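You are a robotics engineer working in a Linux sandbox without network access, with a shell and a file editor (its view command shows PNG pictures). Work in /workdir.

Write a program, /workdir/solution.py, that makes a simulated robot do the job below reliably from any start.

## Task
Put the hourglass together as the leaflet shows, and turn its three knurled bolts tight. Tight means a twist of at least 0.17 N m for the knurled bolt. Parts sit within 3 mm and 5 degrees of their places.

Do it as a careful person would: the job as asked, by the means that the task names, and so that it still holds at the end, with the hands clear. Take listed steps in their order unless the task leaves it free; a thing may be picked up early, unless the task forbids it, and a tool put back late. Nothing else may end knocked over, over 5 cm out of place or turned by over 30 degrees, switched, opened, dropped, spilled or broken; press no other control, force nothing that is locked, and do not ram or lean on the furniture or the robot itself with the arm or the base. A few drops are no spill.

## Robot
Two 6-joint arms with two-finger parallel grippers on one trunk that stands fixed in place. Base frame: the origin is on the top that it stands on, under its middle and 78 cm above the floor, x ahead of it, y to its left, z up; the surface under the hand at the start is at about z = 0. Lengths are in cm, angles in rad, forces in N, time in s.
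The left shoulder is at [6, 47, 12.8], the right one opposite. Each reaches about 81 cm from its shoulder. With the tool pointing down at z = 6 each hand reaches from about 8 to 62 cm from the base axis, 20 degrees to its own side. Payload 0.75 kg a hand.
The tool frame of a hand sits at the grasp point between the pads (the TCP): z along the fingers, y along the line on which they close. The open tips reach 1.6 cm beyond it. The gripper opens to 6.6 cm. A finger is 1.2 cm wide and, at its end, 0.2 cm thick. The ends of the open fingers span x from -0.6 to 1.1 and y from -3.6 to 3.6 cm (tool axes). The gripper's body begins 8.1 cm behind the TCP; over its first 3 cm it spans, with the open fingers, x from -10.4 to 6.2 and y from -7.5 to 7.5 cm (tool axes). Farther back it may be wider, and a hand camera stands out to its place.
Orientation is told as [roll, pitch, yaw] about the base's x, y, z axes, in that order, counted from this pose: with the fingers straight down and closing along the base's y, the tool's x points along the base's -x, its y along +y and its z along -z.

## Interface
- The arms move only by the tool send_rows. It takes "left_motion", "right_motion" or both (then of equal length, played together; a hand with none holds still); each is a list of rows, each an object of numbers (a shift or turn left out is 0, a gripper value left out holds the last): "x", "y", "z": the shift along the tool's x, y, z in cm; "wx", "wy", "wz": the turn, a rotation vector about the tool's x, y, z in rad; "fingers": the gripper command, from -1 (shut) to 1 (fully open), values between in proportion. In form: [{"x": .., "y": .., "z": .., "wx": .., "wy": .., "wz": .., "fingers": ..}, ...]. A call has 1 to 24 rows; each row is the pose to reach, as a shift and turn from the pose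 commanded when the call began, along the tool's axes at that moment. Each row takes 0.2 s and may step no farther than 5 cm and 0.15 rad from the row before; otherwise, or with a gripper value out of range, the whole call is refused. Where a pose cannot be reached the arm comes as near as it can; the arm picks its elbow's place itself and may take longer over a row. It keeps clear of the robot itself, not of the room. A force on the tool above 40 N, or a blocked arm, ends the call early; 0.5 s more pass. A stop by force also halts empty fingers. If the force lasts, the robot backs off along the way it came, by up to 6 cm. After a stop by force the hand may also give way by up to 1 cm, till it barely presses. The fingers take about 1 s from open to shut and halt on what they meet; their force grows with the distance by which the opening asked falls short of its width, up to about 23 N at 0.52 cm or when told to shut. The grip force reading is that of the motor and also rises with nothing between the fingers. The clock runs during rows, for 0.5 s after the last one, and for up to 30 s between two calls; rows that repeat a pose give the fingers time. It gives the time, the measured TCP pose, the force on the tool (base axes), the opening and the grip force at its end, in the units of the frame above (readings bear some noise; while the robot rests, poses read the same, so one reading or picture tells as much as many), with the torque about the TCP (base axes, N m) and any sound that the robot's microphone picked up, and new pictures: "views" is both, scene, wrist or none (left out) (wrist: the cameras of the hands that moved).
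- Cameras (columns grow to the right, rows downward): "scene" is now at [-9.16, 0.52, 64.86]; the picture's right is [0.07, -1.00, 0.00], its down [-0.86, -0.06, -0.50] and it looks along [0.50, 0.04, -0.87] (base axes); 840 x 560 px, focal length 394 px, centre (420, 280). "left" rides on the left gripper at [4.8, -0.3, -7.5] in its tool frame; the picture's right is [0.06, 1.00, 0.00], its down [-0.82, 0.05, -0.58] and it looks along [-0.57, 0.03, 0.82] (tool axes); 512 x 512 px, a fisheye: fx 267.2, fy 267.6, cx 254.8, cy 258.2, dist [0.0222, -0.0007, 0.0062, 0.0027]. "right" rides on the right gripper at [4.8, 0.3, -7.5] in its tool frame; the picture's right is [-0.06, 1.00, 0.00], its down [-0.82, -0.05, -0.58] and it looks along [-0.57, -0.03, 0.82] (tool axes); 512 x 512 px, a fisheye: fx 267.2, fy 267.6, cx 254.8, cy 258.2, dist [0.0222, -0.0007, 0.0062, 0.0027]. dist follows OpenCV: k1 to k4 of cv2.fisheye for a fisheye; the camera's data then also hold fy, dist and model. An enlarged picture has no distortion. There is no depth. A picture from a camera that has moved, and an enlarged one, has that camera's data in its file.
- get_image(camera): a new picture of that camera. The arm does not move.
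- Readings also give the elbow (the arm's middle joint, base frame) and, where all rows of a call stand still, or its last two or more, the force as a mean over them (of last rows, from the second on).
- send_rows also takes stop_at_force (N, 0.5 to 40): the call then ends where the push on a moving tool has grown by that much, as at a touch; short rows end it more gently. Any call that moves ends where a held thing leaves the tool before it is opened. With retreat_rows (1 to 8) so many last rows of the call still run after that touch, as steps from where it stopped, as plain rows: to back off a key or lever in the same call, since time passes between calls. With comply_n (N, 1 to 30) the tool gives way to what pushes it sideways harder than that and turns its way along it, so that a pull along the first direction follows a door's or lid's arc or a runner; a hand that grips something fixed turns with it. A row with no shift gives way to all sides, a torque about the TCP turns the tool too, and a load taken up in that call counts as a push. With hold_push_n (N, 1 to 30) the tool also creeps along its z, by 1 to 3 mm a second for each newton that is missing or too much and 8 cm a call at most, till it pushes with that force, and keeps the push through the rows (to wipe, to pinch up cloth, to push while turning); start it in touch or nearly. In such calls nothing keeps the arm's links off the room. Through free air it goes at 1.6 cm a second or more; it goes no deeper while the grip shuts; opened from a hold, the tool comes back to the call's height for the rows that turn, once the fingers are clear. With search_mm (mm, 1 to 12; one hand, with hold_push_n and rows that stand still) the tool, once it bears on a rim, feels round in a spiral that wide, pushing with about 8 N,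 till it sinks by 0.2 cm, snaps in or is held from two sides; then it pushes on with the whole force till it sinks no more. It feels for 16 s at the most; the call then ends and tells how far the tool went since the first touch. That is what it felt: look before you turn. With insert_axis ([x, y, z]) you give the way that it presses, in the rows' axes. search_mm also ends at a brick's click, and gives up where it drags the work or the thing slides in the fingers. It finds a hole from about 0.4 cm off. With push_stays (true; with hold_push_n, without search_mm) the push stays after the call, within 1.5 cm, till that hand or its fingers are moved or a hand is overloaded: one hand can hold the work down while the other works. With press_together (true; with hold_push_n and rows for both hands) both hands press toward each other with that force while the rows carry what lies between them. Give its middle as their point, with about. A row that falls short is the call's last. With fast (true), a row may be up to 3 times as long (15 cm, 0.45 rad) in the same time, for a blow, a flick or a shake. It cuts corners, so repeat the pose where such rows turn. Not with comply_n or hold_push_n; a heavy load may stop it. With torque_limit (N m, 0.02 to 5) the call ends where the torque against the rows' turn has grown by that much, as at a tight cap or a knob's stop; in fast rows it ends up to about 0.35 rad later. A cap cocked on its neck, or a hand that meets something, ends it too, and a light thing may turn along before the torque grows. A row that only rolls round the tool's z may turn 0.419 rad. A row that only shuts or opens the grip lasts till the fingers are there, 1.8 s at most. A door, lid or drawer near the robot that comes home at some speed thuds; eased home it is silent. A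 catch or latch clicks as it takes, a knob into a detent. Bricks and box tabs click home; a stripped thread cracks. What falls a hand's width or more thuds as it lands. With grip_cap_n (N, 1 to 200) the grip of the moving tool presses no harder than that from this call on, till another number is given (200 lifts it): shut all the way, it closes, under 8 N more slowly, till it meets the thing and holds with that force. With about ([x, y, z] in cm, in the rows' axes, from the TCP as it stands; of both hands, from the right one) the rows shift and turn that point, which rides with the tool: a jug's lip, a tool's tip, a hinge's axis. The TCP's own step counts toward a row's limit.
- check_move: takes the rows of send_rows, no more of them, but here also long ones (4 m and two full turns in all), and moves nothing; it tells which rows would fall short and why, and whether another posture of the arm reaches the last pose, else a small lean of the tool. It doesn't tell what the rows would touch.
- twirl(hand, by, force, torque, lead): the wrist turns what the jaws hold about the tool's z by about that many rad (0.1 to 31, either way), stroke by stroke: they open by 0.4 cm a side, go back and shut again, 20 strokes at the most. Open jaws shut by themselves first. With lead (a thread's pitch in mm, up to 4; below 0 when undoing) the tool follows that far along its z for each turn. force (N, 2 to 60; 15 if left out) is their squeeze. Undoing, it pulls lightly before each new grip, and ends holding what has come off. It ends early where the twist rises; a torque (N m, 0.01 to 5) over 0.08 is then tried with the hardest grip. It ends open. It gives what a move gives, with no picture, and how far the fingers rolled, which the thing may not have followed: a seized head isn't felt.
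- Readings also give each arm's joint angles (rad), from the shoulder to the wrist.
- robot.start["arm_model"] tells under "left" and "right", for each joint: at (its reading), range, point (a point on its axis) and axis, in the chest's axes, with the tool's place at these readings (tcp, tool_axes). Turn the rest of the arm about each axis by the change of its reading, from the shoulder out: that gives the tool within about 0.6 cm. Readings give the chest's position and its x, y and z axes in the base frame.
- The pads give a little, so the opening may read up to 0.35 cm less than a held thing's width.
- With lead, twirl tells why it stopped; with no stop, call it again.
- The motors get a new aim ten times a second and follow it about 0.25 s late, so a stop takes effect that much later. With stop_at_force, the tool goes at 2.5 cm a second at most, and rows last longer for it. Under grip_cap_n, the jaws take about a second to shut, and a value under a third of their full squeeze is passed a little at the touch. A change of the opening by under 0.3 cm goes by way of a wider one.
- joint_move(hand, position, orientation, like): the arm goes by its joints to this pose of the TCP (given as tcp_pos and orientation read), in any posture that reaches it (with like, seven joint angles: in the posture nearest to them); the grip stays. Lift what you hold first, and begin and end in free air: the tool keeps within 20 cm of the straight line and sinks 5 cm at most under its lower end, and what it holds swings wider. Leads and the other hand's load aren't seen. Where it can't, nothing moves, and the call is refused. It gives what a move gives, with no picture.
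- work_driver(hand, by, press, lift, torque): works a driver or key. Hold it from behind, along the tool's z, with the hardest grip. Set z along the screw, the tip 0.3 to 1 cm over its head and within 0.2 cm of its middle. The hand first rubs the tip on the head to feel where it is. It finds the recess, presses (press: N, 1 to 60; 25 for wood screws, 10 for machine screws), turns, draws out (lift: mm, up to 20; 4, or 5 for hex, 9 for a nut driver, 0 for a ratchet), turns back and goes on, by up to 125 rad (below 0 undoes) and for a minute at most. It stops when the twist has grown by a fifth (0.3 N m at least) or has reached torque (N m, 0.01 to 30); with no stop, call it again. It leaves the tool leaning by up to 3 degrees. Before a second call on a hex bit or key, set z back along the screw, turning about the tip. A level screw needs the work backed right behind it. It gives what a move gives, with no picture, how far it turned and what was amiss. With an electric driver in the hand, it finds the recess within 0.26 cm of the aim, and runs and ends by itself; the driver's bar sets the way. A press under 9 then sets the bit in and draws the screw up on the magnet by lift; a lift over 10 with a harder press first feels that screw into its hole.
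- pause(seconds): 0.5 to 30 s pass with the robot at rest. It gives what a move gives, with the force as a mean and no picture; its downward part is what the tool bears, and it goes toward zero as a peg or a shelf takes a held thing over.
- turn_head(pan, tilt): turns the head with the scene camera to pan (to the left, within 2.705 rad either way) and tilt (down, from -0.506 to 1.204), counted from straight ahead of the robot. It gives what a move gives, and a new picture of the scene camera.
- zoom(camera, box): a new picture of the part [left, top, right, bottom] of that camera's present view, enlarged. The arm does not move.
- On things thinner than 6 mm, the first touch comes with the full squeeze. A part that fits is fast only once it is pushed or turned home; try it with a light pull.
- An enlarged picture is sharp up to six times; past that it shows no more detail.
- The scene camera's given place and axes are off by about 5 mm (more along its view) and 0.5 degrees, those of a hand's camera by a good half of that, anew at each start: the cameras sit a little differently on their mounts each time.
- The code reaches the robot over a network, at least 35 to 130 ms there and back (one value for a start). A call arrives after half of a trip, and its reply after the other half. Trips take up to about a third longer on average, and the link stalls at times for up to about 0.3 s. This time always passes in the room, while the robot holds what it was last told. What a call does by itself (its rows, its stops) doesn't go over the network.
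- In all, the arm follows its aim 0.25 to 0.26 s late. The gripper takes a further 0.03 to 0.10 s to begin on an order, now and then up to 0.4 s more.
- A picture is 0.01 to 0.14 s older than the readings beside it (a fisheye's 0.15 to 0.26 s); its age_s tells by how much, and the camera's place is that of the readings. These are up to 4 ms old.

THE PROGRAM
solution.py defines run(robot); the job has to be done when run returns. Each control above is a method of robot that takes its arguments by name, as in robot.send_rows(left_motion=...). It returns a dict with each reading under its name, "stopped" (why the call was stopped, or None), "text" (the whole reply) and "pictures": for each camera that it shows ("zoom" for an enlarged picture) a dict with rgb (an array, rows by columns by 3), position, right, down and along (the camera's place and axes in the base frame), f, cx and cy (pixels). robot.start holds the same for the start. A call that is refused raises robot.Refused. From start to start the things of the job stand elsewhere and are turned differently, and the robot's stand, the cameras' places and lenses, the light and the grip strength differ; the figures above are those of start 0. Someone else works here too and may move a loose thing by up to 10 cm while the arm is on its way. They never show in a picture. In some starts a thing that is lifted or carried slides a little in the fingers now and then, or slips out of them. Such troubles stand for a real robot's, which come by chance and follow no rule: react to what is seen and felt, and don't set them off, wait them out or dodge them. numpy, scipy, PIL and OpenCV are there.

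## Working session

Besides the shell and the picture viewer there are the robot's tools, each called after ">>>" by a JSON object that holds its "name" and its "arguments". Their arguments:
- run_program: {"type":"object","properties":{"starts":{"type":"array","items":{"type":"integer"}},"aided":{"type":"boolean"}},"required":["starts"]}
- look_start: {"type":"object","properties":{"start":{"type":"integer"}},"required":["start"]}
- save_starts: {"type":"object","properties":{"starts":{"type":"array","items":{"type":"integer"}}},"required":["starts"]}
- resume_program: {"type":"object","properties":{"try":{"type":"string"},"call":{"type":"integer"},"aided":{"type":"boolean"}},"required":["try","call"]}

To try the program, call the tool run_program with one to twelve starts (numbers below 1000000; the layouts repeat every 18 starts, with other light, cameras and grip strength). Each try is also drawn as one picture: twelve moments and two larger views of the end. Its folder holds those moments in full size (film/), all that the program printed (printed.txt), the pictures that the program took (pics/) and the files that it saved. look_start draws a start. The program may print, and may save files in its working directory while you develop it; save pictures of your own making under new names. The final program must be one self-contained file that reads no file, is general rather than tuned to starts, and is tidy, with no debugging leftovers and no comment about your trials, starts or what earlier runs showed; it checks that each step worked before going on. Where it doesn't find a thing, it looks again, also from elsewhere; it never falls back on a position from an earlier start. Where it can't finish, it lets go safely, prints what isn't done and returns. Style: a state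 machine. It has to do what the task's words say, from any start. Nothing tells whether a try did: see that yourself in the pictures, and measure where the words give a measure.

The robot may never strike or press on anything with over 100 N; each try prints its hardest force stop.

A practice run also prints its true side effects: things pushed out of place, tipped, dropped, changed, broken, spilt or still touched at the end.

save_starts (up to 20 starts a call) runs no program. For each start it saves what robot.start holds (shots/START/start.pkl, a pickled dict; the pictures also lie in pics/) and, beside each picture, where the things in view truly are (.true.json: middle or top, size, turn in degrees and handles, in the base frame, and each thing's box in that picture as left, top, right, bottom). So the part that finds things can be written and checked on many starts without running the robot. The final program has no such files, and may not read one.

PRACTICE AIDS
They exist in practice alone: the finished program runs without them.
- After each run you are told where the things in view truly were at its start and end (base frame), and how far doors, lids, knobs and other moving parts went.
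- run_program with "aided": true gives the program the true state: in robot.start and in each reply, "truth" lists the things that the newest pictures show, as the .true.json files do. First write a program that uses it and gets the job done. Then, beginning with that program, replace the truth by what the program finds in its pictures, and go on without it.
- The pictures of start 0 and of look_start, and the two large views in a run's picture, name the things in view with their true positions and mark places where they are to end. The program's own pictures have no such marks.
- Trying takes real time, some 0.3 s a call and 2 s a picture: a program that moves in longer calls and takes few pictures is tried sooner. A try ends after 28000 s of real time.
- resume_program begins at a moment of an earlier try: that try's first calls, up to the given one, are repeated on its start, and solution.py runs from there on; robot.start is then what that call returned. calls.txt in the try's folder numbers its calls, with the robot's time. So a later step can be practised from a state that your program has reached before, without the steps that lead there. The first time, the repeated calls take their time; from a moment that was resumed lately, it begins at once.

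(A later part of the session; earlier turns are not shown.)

View /tmp/a.png

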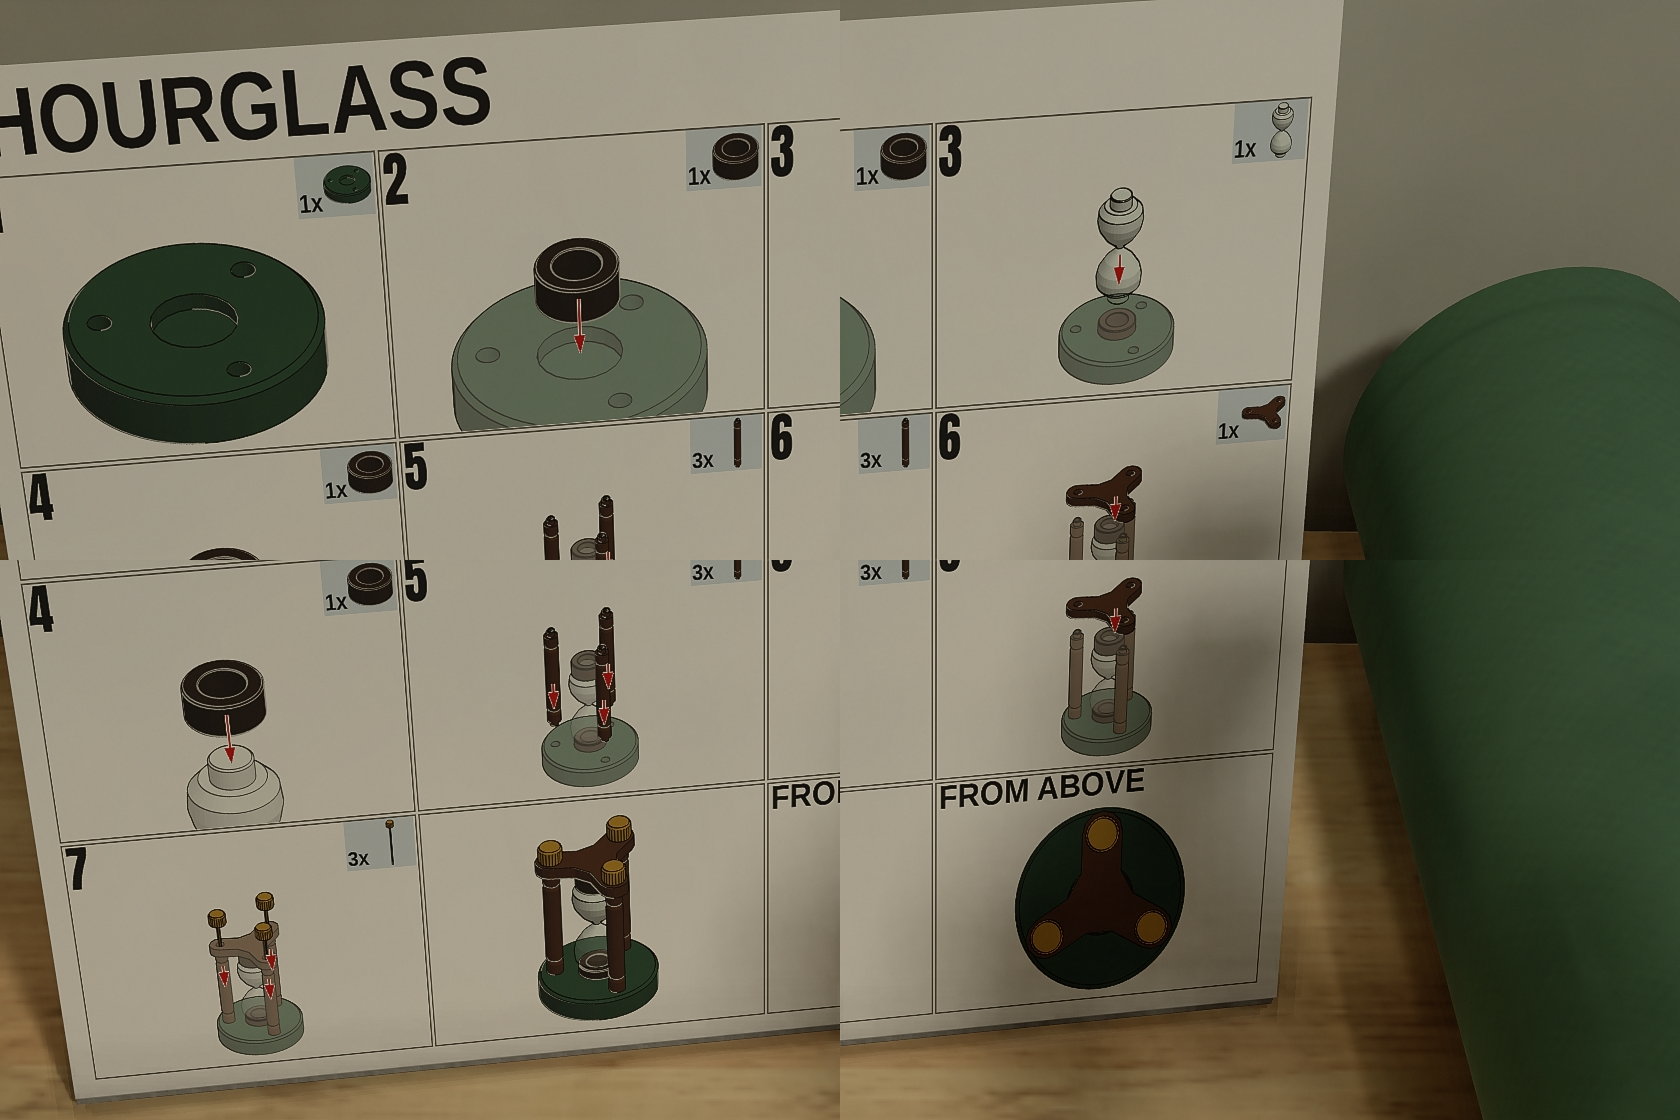

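View /workdir/runs/002_start0/pics/010_zoom.png

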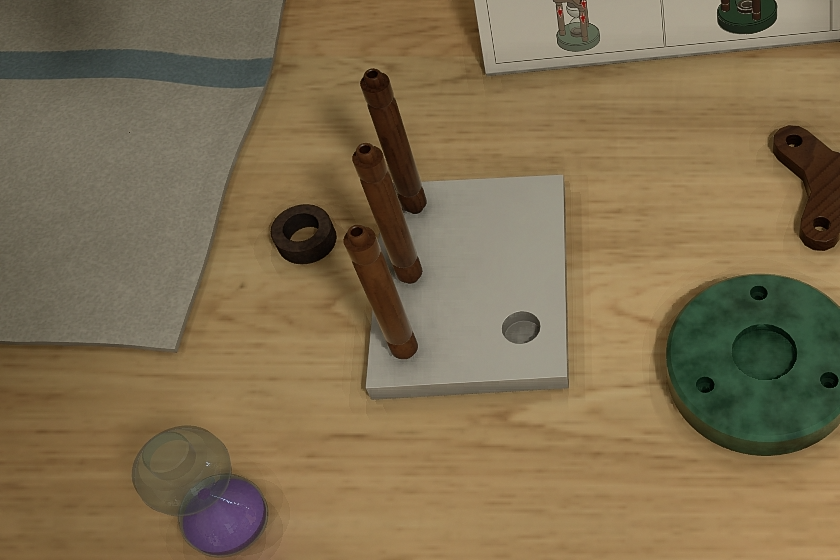

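View /workdir/runs/002_start0/pics/011_zoom.png

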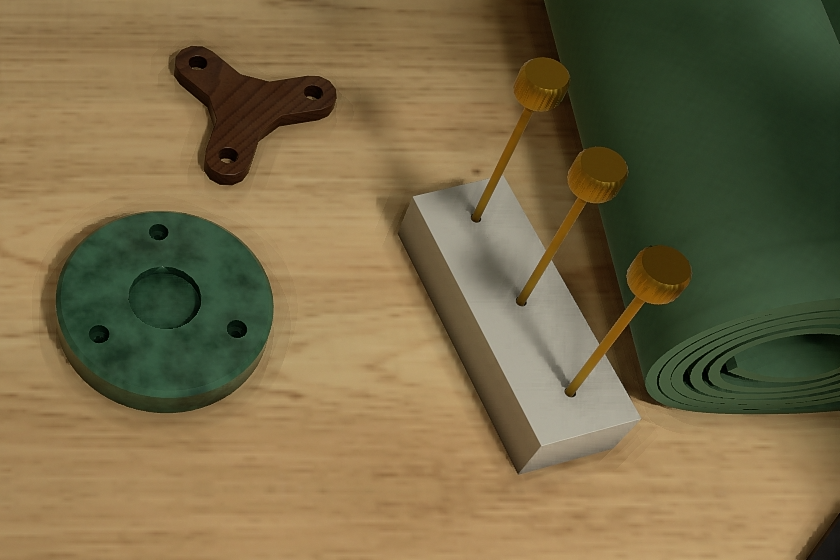

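```bash
cd /workdir; python3 -c "
from PIL import Image
import pickle, json
for g in range(3):
    W=Image.new('RGB',(1680,1680))
    for k in range(6):
        s=pickle.load(open(f'shots/{g*6+k}/start.pkl','rb'))
        W.paste(Image.fromarray(s['pictures']['scene']['rgb']),((k%2)*840,(k//2)*560))
    W.save(f'/tmp/g{g}.png')
for i in range(18):
    s=pickle.load(open(f'shots/{i}/start.pkl','rb'))
    t={}
    print(i, s['left_tcp_pos'], s['right_tcp_pos'], s['head pan, tilt'], s['pictures']['scene']['position'],s['pictures']['scene']['f'])
    T=json.load(open(f'shots/{i}/pics/000_scene.true.json'))['things']
    print('   ', '; '.join(f\"{x['name'].split()[-1]} {x['centre']} {x.get('yaw','')}\" for x in T))
print(s.keys()); print(s['arm_model'])
"
```

```text
0 [31.03, 17.17, 31.51] [31.98, -15.29, 27.27] [0.075, 1.045] [-9.16  0.52 64.86] 393.9
    base [28.3, -5.4, 1.3] -87.0; ring [8.9, 7.6, 0.9] -57.0; ring [38.9, 26.8, 0.9] -47.0; glass [16.8, 27.3, 5.6] -3.0; pillar [28.7, 18.1, 8.2] -86.0; pillar [34.6, 18.5, 8.2] -86.0; pillar [40.6, 18.9, 8.2] -86.0; plate [45.0, -10.7, 0.6] -49.0; bolt [21.6, -27.3, 8.5] -74.0; bolt [27.3, -25.7, 8.5] -74.0; bolt [33.1, -24.1, 8.5] -74.0; block [27.2, -25.7, 2.0] -74.0; board [34.9, 14.5, 2.0] -86.0; mat [52.5, -38.8, 6.1] ; leaflet [67.4, -4.1, 13.3] -82.0
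1 [31.16, 16.92, 27.31] [27.86, -8.12, 27.21] [0.386, 1.117] [-10.11   2.39  64.39] 333.1
    base [29.4, -1.1, 1.3] -89.0; ring [35.7, 31.3, 0.9] 4.0; ring [17.0, 11.8, 0.9] 17.0; glass [17.9, 30.4, 5.6] 133.0; pillar [26.8, 19.5, 8.2] -97.0; pillar [32.7, 18.8, 8.2] -97.0; pillar [38.7, 18.1, 8.2] -97.0; plate [46.2, -3.3, 0.6] -93.0; bolt [14.7, -15.5, 8.5] -96.0; bolt [20.7, -16.2, 8.5] -96.0; bolt [26.6, -16.8, 8.5] -96.0; board [32.3, 14.8, 2.0] -97.0; block [20.5, -16.0, 2.0] -96.0; mat [52.5, -33.8, 6.1] ; leaflet [66.8, 0.7, 13.3] -96.0
2 [28.53, 5.54, 27.21] [31.75, -15.69, 27.34] [-0.04, 1.005] [-8.88 -0.28 65.14] 374.8
    base [26.1, -9.0, 1.3] -87.0; ring [23.0, 34.3, 0.9] 40.0; ring [16.7, 3.5, 0.9] -93.0; glass [8.3, 9.0, 5.6] 125.0; pillar [26.6, 17.5, 8.2] -94.0; pillar [32.6, 17.1, 8.2] -94.0; pillar [38.6, 16.6, 8.2] -94.0; plate [44.0, -7.8, 0.6] -12.0; bolt [25.5, -27.1, 8.5] -65.0; bolt [31.0, -24.6, 8.5] -65.0; bolt [36.4, -22.0, 8.5] -65.0; block [30.8, -24.5, 2.0] -65.0; board [32.3, 13.1, 2.0] -94.0; mat [52.5, -38.8, 6.1] ; leaflet [66.8, -8.6, 13.3] -90.0
3 [31.48, 16.3, 27.36] [32.02, -15.12, 27.33] [-0.026, 1.025] [-9.01 -0.19 65.01] 419.5
    base [29.7, -6.3, 1.3] -83.0; ring [14.8, -10.3, 0.9] 142.0; ring [42.9, 26.1, 0.9] -87.0; glass [15.8, 6.2, 5.6] 14.0; pillar [28.2, 14.4, 8.2] -86.0; pillar [34.1, 14.8, 8.2] -86.0; pillar [40.1, 15.2, 8.2] -86.0; plate [45.4, -5.5, 0.6] -172.0; bolt [28.6, -25.2, 8.5] -78.0; bolt [34.5, -23.9, 8.5] -78.0; bolt [40.4, -22.7, 8.5] -78.0; block [34.3, -23.9, 2.0] -78.0; board [34.4, 10.8, 2.0] -86.0; mat [52.5, -38.8, 6.1] ; leaflet [67.9, -7.4, 13.3] -83.0
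4 [33.12, 25.6, 27.43] [27.77, -8.43, 27.22] [0.283, 0.986] [-9.05  2.02 65.27] 357.9
    base [28.0, -2.4, 1.3] -93.0; ring [7.4, 13.1, 0.9] 78.0; ring [25.6, 32.8, 0.9] -46.0; glass [41.2, 35.2, 5.6] 1.0; pillar [29.3, 23.1, 8.2] -128.0; pillar [34.0, 19.5, 8.2] -128.0; pillar [38.8, 15.8, 8.2] -128.0; plate [43.3, -12.1, 0.6] 100.0; bolt [15.1, -19.1, 8.5] -80.0; bolt [21.0, -18.0, 8.5] -80.0; bolt [26.9, -17.0, 8.5] -80.0; block [20.9, -18.0, 2.0] -80.0; board [31.6, 16.3, 2.0] -128.0; mat [52.5, -33.8, 6.1] ; leaflet [66.7, 1.4, 13.3] -92.0; towel [54.1, 52.0, 0.3] 
5 [34.05, 24.28, 27.42] [28.54, -5.24, 27.21] [0.435, 1.054] [-9.83  2.86 64.8 ] 330.2
    base [26.5, -2.8, 1.3] -93.0; ring [11.4, 33.3, 0.9] -153.0; ring [34.7, 35.3, 0.9] 159.0; glass [27.0, 12.8, 6.1] -78.0; pillar [23.9, 19.8, 8.2] -78.0; pillar [29.7, 21.1, 8.2] -78.0; pillar [35.6, 22.4, 8.2] -78.0; plate [46.4, -17.3, 0.6] 44.0; bolt [15.3, -19.0, 8.5] -79.0; bolt [21.2, -17.9, 8.5] -79.0; bolt [27.1, -16.8, 8.5] -79.0; board [30.6, 17.2, 2.0] -78.0; block [21.0, -17.8, 2.0] -79.0; mat [52.5, -33.8, 6.1] ; leaflet [67.7, -2.4, 13.3] -95.0; towel [54.1, 52.0, 0.3] 
6 [33.59, 11.3, 27.27] [29.89, -19.03, 27.36] [0.017, 1.014] [-8.93  0.12 65.08] 393.8
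    base [24.2, -5.7, 1.3] -177.0; ring [35.5, 29.2, 0.9] 46.0; ring [21.5, 15.3, 0.9] 116.0; glass [14.0, 25.6, 5.6] -44.0; pillar [31.6, 15.0, 8.2] -82.0; pillar [37.5, 15.8, 8.2] -82.0; pillar [43.5, 16.7, 8.2] -82.0; plate [44.6, -8.2, 0.6] -84.0; bolt [26.3, -26.3, 8.5] -78.0; bolt [32.1, -25.1, 8.5] -78.0; bolt [38.0, -23.9, 8.5] -78.0; block [32.0, -25.0, 2.0] -78.0; board [38.1, 11.9, 2.0] -82.0; mat [52.5, -38.8, 6.1] ; leaflet [68.7, -4.5, 13.3] -82.0
7 [30.82, 17.57, 27.38] [33.48, -11.76, 27.31] [0.105, 1.012] [-8.96  0.74 65.1 ] 361.1
    base [22.0, -3.5, 1.3] 167.0; ring [36.9, 25.7, 0.9] -141.0; ring [49.6, 20.9, 0.9] 1.0; glass [20.4, 36.2, 5.6] -110.0; pillar [17.2, 16.5, 8.2] -87.0; pillar [23.2, 16.8, 8.2] -87.0; pillar [29.1, 17.1, 8.2] -87.0; plate [41.1, -1.9, 0.6] -32.0; bolt [17.8, -21.1, 8.5] -78.0; bolt [23.7, -19.8, 8.5] -78.0; bolt [29.5, -18.6, 8.5] -78.0; board [23.3, 12.8, 2.0] -87.0; block [23.5, -19.8, 2.0] -78.0; mat [52.5, -33.8, 6.1] ; leaflet [67.7, 3.4, 13.3] -99.0
8 [33.76, 24.78, 27.42] [28.7, -4.39, 27.21] [0.176, 1.044] [-9.24  1.2  64.87] 345.1
    base [28.6, -1.1, 1.3] -87.0; ring [15.6, 20.4, 0.9] -53.0; ring [30.3, 29.4, 0.9] 88.0; glass [16.4, -2.7, 5.6] -83.0; pillar [25.4, 20.7, 8.2] -95.0; pillar [31.4, 20.2, 8.2] -95.0; pillar [37.4, 19.7, 8.2] -95.0; plate [48.4, 0.5, 0.6] -16.0; bolt [19.6, -17.0, 8.5] -78.0; bolt [25.5, -15.7, 8.5] -78.0; bolt [31.4, -14.5, 8.5] -78.0; block [25.4, -15.6, 2.0] -78.0; board [31.1, 16.2, 2.0] -95.0; towel [54.1, 52.0, 0.3] ; mat [52.5, -33.8, 6.1] ; leaflet [68.5, 1.2, 13.3] -91.0
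9 [32.71, 13.71, 27.24] [32.01, -15.23, 27.3] [-0.223, 1.105] [-9.73 -1.42 64.46] 374.3
    base [27.8, -6.1, 1.3] -73.0; ring [46.7, 2.4, 0.9] 106.0; ring [45.7, 25.0, 0.9] 44.0; glass [14.3, 3.3, 5.6] 92.0; pillar [25.7, 14.3, 8.2] -83.0; pillar [31.7, 15.0, 8.2] -83.0; pillar [37.6, 15.8, 8.2] -83.0; plate [45.4, -17.9, 0.6] -6.0; bolt [22.2, -19.3, 8.5] -102.0; bolt [28.0, -20.5, 8.5] -102.0; bolt [33.9, -21.7, 8.5] -102.0; block [27.9, -20.4, 2.0] -102.0; board [32.2, 11.0, 2.0] -83.0; mat [52.5, -38.8, 6.1] ; leaflet [66.2, -2.0, 13.3] -95.0
10 [31.17, 16.87, 27.37] [28.17, -7.01, 27.16] [0.454, 0.97] [-9.4   3.22 65.39] 322.4
    base [24.1, -2.9, 1.3] 174.0; ring [38.9, 25.2, 0.9] -149.0; ring [45.2, 14.2, 0.9] 1.0; glass [16.4, 34.1, 5.6] -100.0; pillar [16.9, 20.5, 8.2] -87.0; pillar [22.9, 20.7, 8.2] -87.0; pillar [28.9, 21.0, 8.2] -87.0; plate [44.0, 2.6, 0.6] -146.0; bolt [25.9, -15.6, 8.5] -95.0; bolt [31.9, -16.0, 8.5] -95.0; bolt [37.8, -16.5, 8.5] -95.0; block [31.7, -15.9, 2.0] -95.0; board [23.1, 16.8, 2.0] -87.0; leaflet [67.8, 6.7, 13.3] -104.0; mat [52.5, -33.8, 6.1] 
11 [32.26, 14.76, 27.28] [33.12, -12.54, 27.24] [0.075, 1.049] [-9.18  0.52 64.84] 361.3
    base [22.6, -2.9, 1.3] -80.0; ring [12.6, 21.0, 0.9] 53.0; ring [33.4, 29.4, 0.9] 163.0; glass [7.5, 9.8, 5.6] -81.0; pillar [31.1, 17.6, 8.2] -84.0; pillar [37.1, 18.1, 8.2] -84.0; pillar [43.1, 18.7, 8.2] -84.0; plate [44.4, -2.6, 0.6] -75.0; bolt [26.6, -16.3, 8.5] -103.0; bolt [32.5, -17.6, 8.5] -103.0; bolt [38.3, -19.0, 8.5] -103.0; block [32.4, -17.5, 2.0] -103.0; board [37.5, 14.2, 2.0] -84.0; mat [52.5, -33.8, 6.1] ; leaflet [63.8, 9.4, 13.3] -85.0
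12 [32.65, 13.87, 27.31] [32.69, -13.7, 27.23] [0.124, 1.03] [-9.1   0.85 64.97] 389.7
    base [30.0, -2.0, 1.3] -90.0; ring [35.1, 33.9, 0.9] -5.0; ring [25.9, 13.3, 0.9] -99.0; glass [17.1, 2.6, 5.6] -53.0; pillar [34.6, 18.5, 8.2] -91.0; pillar [40.6, 18.4, 8.2] -91.0; pillar [46.6, 18.4, 8.2] -91.0; plate [45.7, -2.0, 0.6] -37.0; bolt [15.2, -20.8, 8.5] -65.0; bolt [20.6, -18.2, 8.5] -65.0; bolt [26.0, -15.6, 8.5] -65.0; board [40.5, 14.4, 2.0] -91.0; block [20.4, -18.2, 2.0] -65.0; mat [52.5, -33.8, 6.1] ; leaflet [67.0, 4.3, 13.3] -97.0
13 [32.9, 13.04, 27.23] [31.28, -16.66, 27.33] [-0.103, 1.131] [-9.79 -0.64 64.29] 318.3
    base [29.1, -7.1, 1.3] -70.0; ring [12.7, -14.6, 0.9] -177.0; ring [15.6, 7.8, 0.9] -171.0; glass [32.3, 24.1, 5.6] -128.0; pillar [25.3, 13.8, 8.2] -81.0; pillar [31.3, 14.7, 8.2] -81.0; pillar [37.2, 15.7, 8.2] -81.0; plate [46.2, -10.3, 0.6] -83.0; bolt [20.3, -22.9, 8.5] -78.0; bolt [26.2, -21.6, 8.5] -78.0; bolt [32.0, -20.4, 8.5] -78.0; block [26.0, -21.6, 2.0] -78.0; board [31.9, 10.8, 2.0] -81.0; mat [52.5, -38.8, 6.1] ; leaflet [66.6, 1.8, 13.3] -100.0
14 [31.96, 15.29, 27.36] [27.96, -7.73, 27.25] [0.049, 1.044] [-9.14  0.34 64.87] 321.0
    base [24.9, -2.0, 1.3] -176.0; ring [21.5, 30.4, 0.9] 84.0; ring [50.0, 16.2, 0.9] -135.0; glass [12.1, 9.6, 5.6] -50.0; pillar [24.6, 17.6, 8.2] -88.0; pillar [30.6, 17.8, 8.2] -88.0; pillar [36.6, 18.1, 8.2] -88.0; plate [46.9, -13.4, 0.6] -11.0; bolt [23.9, -15.7, 8.5] -121.0; bolt [29.0, -18.8, 8.5] -121.0; bolt [34.2, -21.9, 8.5] -121.0; board [30.7, 13.8, 2.0] -88.0; block [29.0, -18.6, 2.0] -121.0; leaflet [66.8, 1.0, 13.3] -85.0; mat [52.5, -33.8, 6.1] 
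15 [31.83, 27.21, 27.46] [30.04, -47.0, 32.65] [0.072, 1.112] [-9.63  0.45 64.41] 352.4
    base [25.9, 2.7, 1.3] -95.0; ring [49.1, 14.4, 0.9] -112.0; ring [19.5, 35.9, 0.9] -139.0; glass [6.3, 32.4, 5.6] -22.0; pillar [26.9, 27.7, 8.2] -93.0; pillar [32.9, 27.5, 8.2] -93.0; pillar [38.9, 27.2, 8.2] -93.0; plate [45.4, -6.2, 0.6] 166.0; bolt [21.0, -14.1, 8.5] -88.0; bolt [27.0, -13.9, 8.5] -88.0; bolt [33.0, -13.7, 8.5] -88.0; board [32.7, 23.5, 2.0] -93.0; pillow [27.6, -52.5, 1.2] ; block [47.0, -55.0, 3.8] -2.0; mat [52.5, -28.8, 6.1] ; leaflet [67.9, 8.3, 13.3] -97.0
16 [33.55, 11.39, 27.25] [27.02, -10.62, 29.61] [0.202, 1.15] [-10.03   1.23  64.18] 360.1
    base [26.0, -9.1, 1.3] -97.0; ring [14.2, -0.5, 0.9] 72.0; ring [39.3, 27.0, 0.9] 123.0; glass [27.1, 5.3, 6.1] -94.0; pillar [26.2, 12.9, 8.2] -94.0; pillar [32.2, 12.4, 8.2] -94.0; pillar [38.2, 11.9, 8.2] -94.0; plate [45.7, -19.8, 0.6] -44.0; bolt [18.2, -21.9, 8.5] -93.0; bolt [24.2, -22.3, 8.5] -93.0; bolt [30.2, -22.6, 8.5] -93.0; board [31.9, 8.4, 2.0] -94.0; block [24.1, -22.2, 2.0] -93.0; leaflet [66.1, -1.2, 13.3] -90.0; mat [52.5, -38.8, 6.1] 
17 [33.57, 11.35, 27.26] [32.27, -14.64, 27.25] [0.098, 0.859] [-8.03  0.78 66.25] 314.6
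    base [30.2, -2.3, 1.3] -91.0; ring [36.7, 25.4, 0.9] -36.0; ring [17.1, -4.2, 0.9] -27.0; glass [23.5, 39.1, 5.6] 25.0; pillar [13.3, 21.8, 8.2] -97.0; pillar [19.3, 21.1, 8.2] -97.0; pillar [25.2, 20.3, 8.2] -97.0; plate [45.6, 0.4, 0.6] -107.0; bolt [28.8, -14.6, 8.5] -109.0; bolt [34.5, -16.6, 8.5] -109.0; bolt [40.2, -18.5, 8.5] -109.0; block [34.4, -16.4, 2.0] -109.0; board [18.8, 17.1, 2.0] -97.0; mat [52.5, -33.8, 6.1] ; leaflet [66.1, 3.1, 13.3] -94.0
dict_keys(['stopped', 'text', 'clock', 'left_tcp_pos', 'left_orientation', 'left_ft_force', 'left_ft_torque', 'left_finger_gap', 'left_grasp_force', 'left_joint angles', 'left_elbow', 'right_tcp_pos', 'right_orientation', 'right_ft_force', 'right_ft_torque', 'right_finger_gap', 'right_grasp_force', 'right_joint angles', 'right_elbow', 'chest position', 'chest axes', 'head pan, tilt', 'pictures', 'arm_model'])
{'left': {'at': [0.91159, 0.37717, 0.0, 0.89867, 0.0014, 1.87885, 0.90967], 'range': [[-3.05433, 3.05433], [-1.81514, 1.22173], [0.0, 0.0], [0.03491, 3.10669], [-3.05433, 3.05433], [-1.8326, 2.19911], [-3.05433, 3.05433]], 'point': [[6.0, 47.0, -4.8], [6.0, 47.0, 0.0], [6.0, 47.0, 0.0], [16.16, 33.89, 25.7], [27.88, 18.76, 31.52], [33.74, 11.2, 34.42], [33.64, 11.3, 23.95]], 'axis': [[0.0, 0.0, -1.0], [0.7905, 0.6124, 0.0], [0.0, 0.0, 0.0], [0.7905, 0.6124, 0.0], [-0.586, 0.7564, -0.2907], [0.7908, 0.6121, -0.0013], [0.009, -0.0095, 0.9999]], 'slides': [False, False, False, False, False, False, False], 'tcp': [33.56, 11.39, 14.45], 'tool_axes': [[-1.0, 0.0016, 0.0083], [0.0017, 1.0, 0.0095], [-0.0082, 0.0095, -0.9999]]}, 'right': {'at': [0.8889, 0.23143, 0.0, 1.11806, 0.00017, 1.80519, 0.88767], 'range': [[-3.05433, 3.05433], [-1.81514, 1.22173], [0.0, 0.0], [0.03491, 3.10669], [-3.05433, 3.05433], [-1.8326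, 2.19911], [-3.05433, 3.05433]], 'point': [[6.0, -47.0, -4.8], [6.0, -47.0, 0.0], [6.0, -47.0, 0.0], [13.99, -37.16, 27.84], [26.29, -22.01, 32.23], [32.44, -14.43, 34.42], [32.35, -14.54, 23.95]], 'axis': [[0.0, 0.0, 1.0], [-0.7764, 0.6302, 0.0], [0.0, 0.0, 0.0], [-0.7764, 0.6302, 0.0], [0.6149, 0.7575, 0.2194], [-0.7764, 0.6302, 0.0002], [-0.0084, -0.01, -0.9999]], 'slides': [False, False, False, False, False, False, False], 'tcp': [32.28, -14.63, 14.45], 'tool_axes': [[-1.0, -0.0005, 0.0076], [-0.0006, 1.0, -0.01], [-0.0076, -0.01, -0.9999]]}}
```

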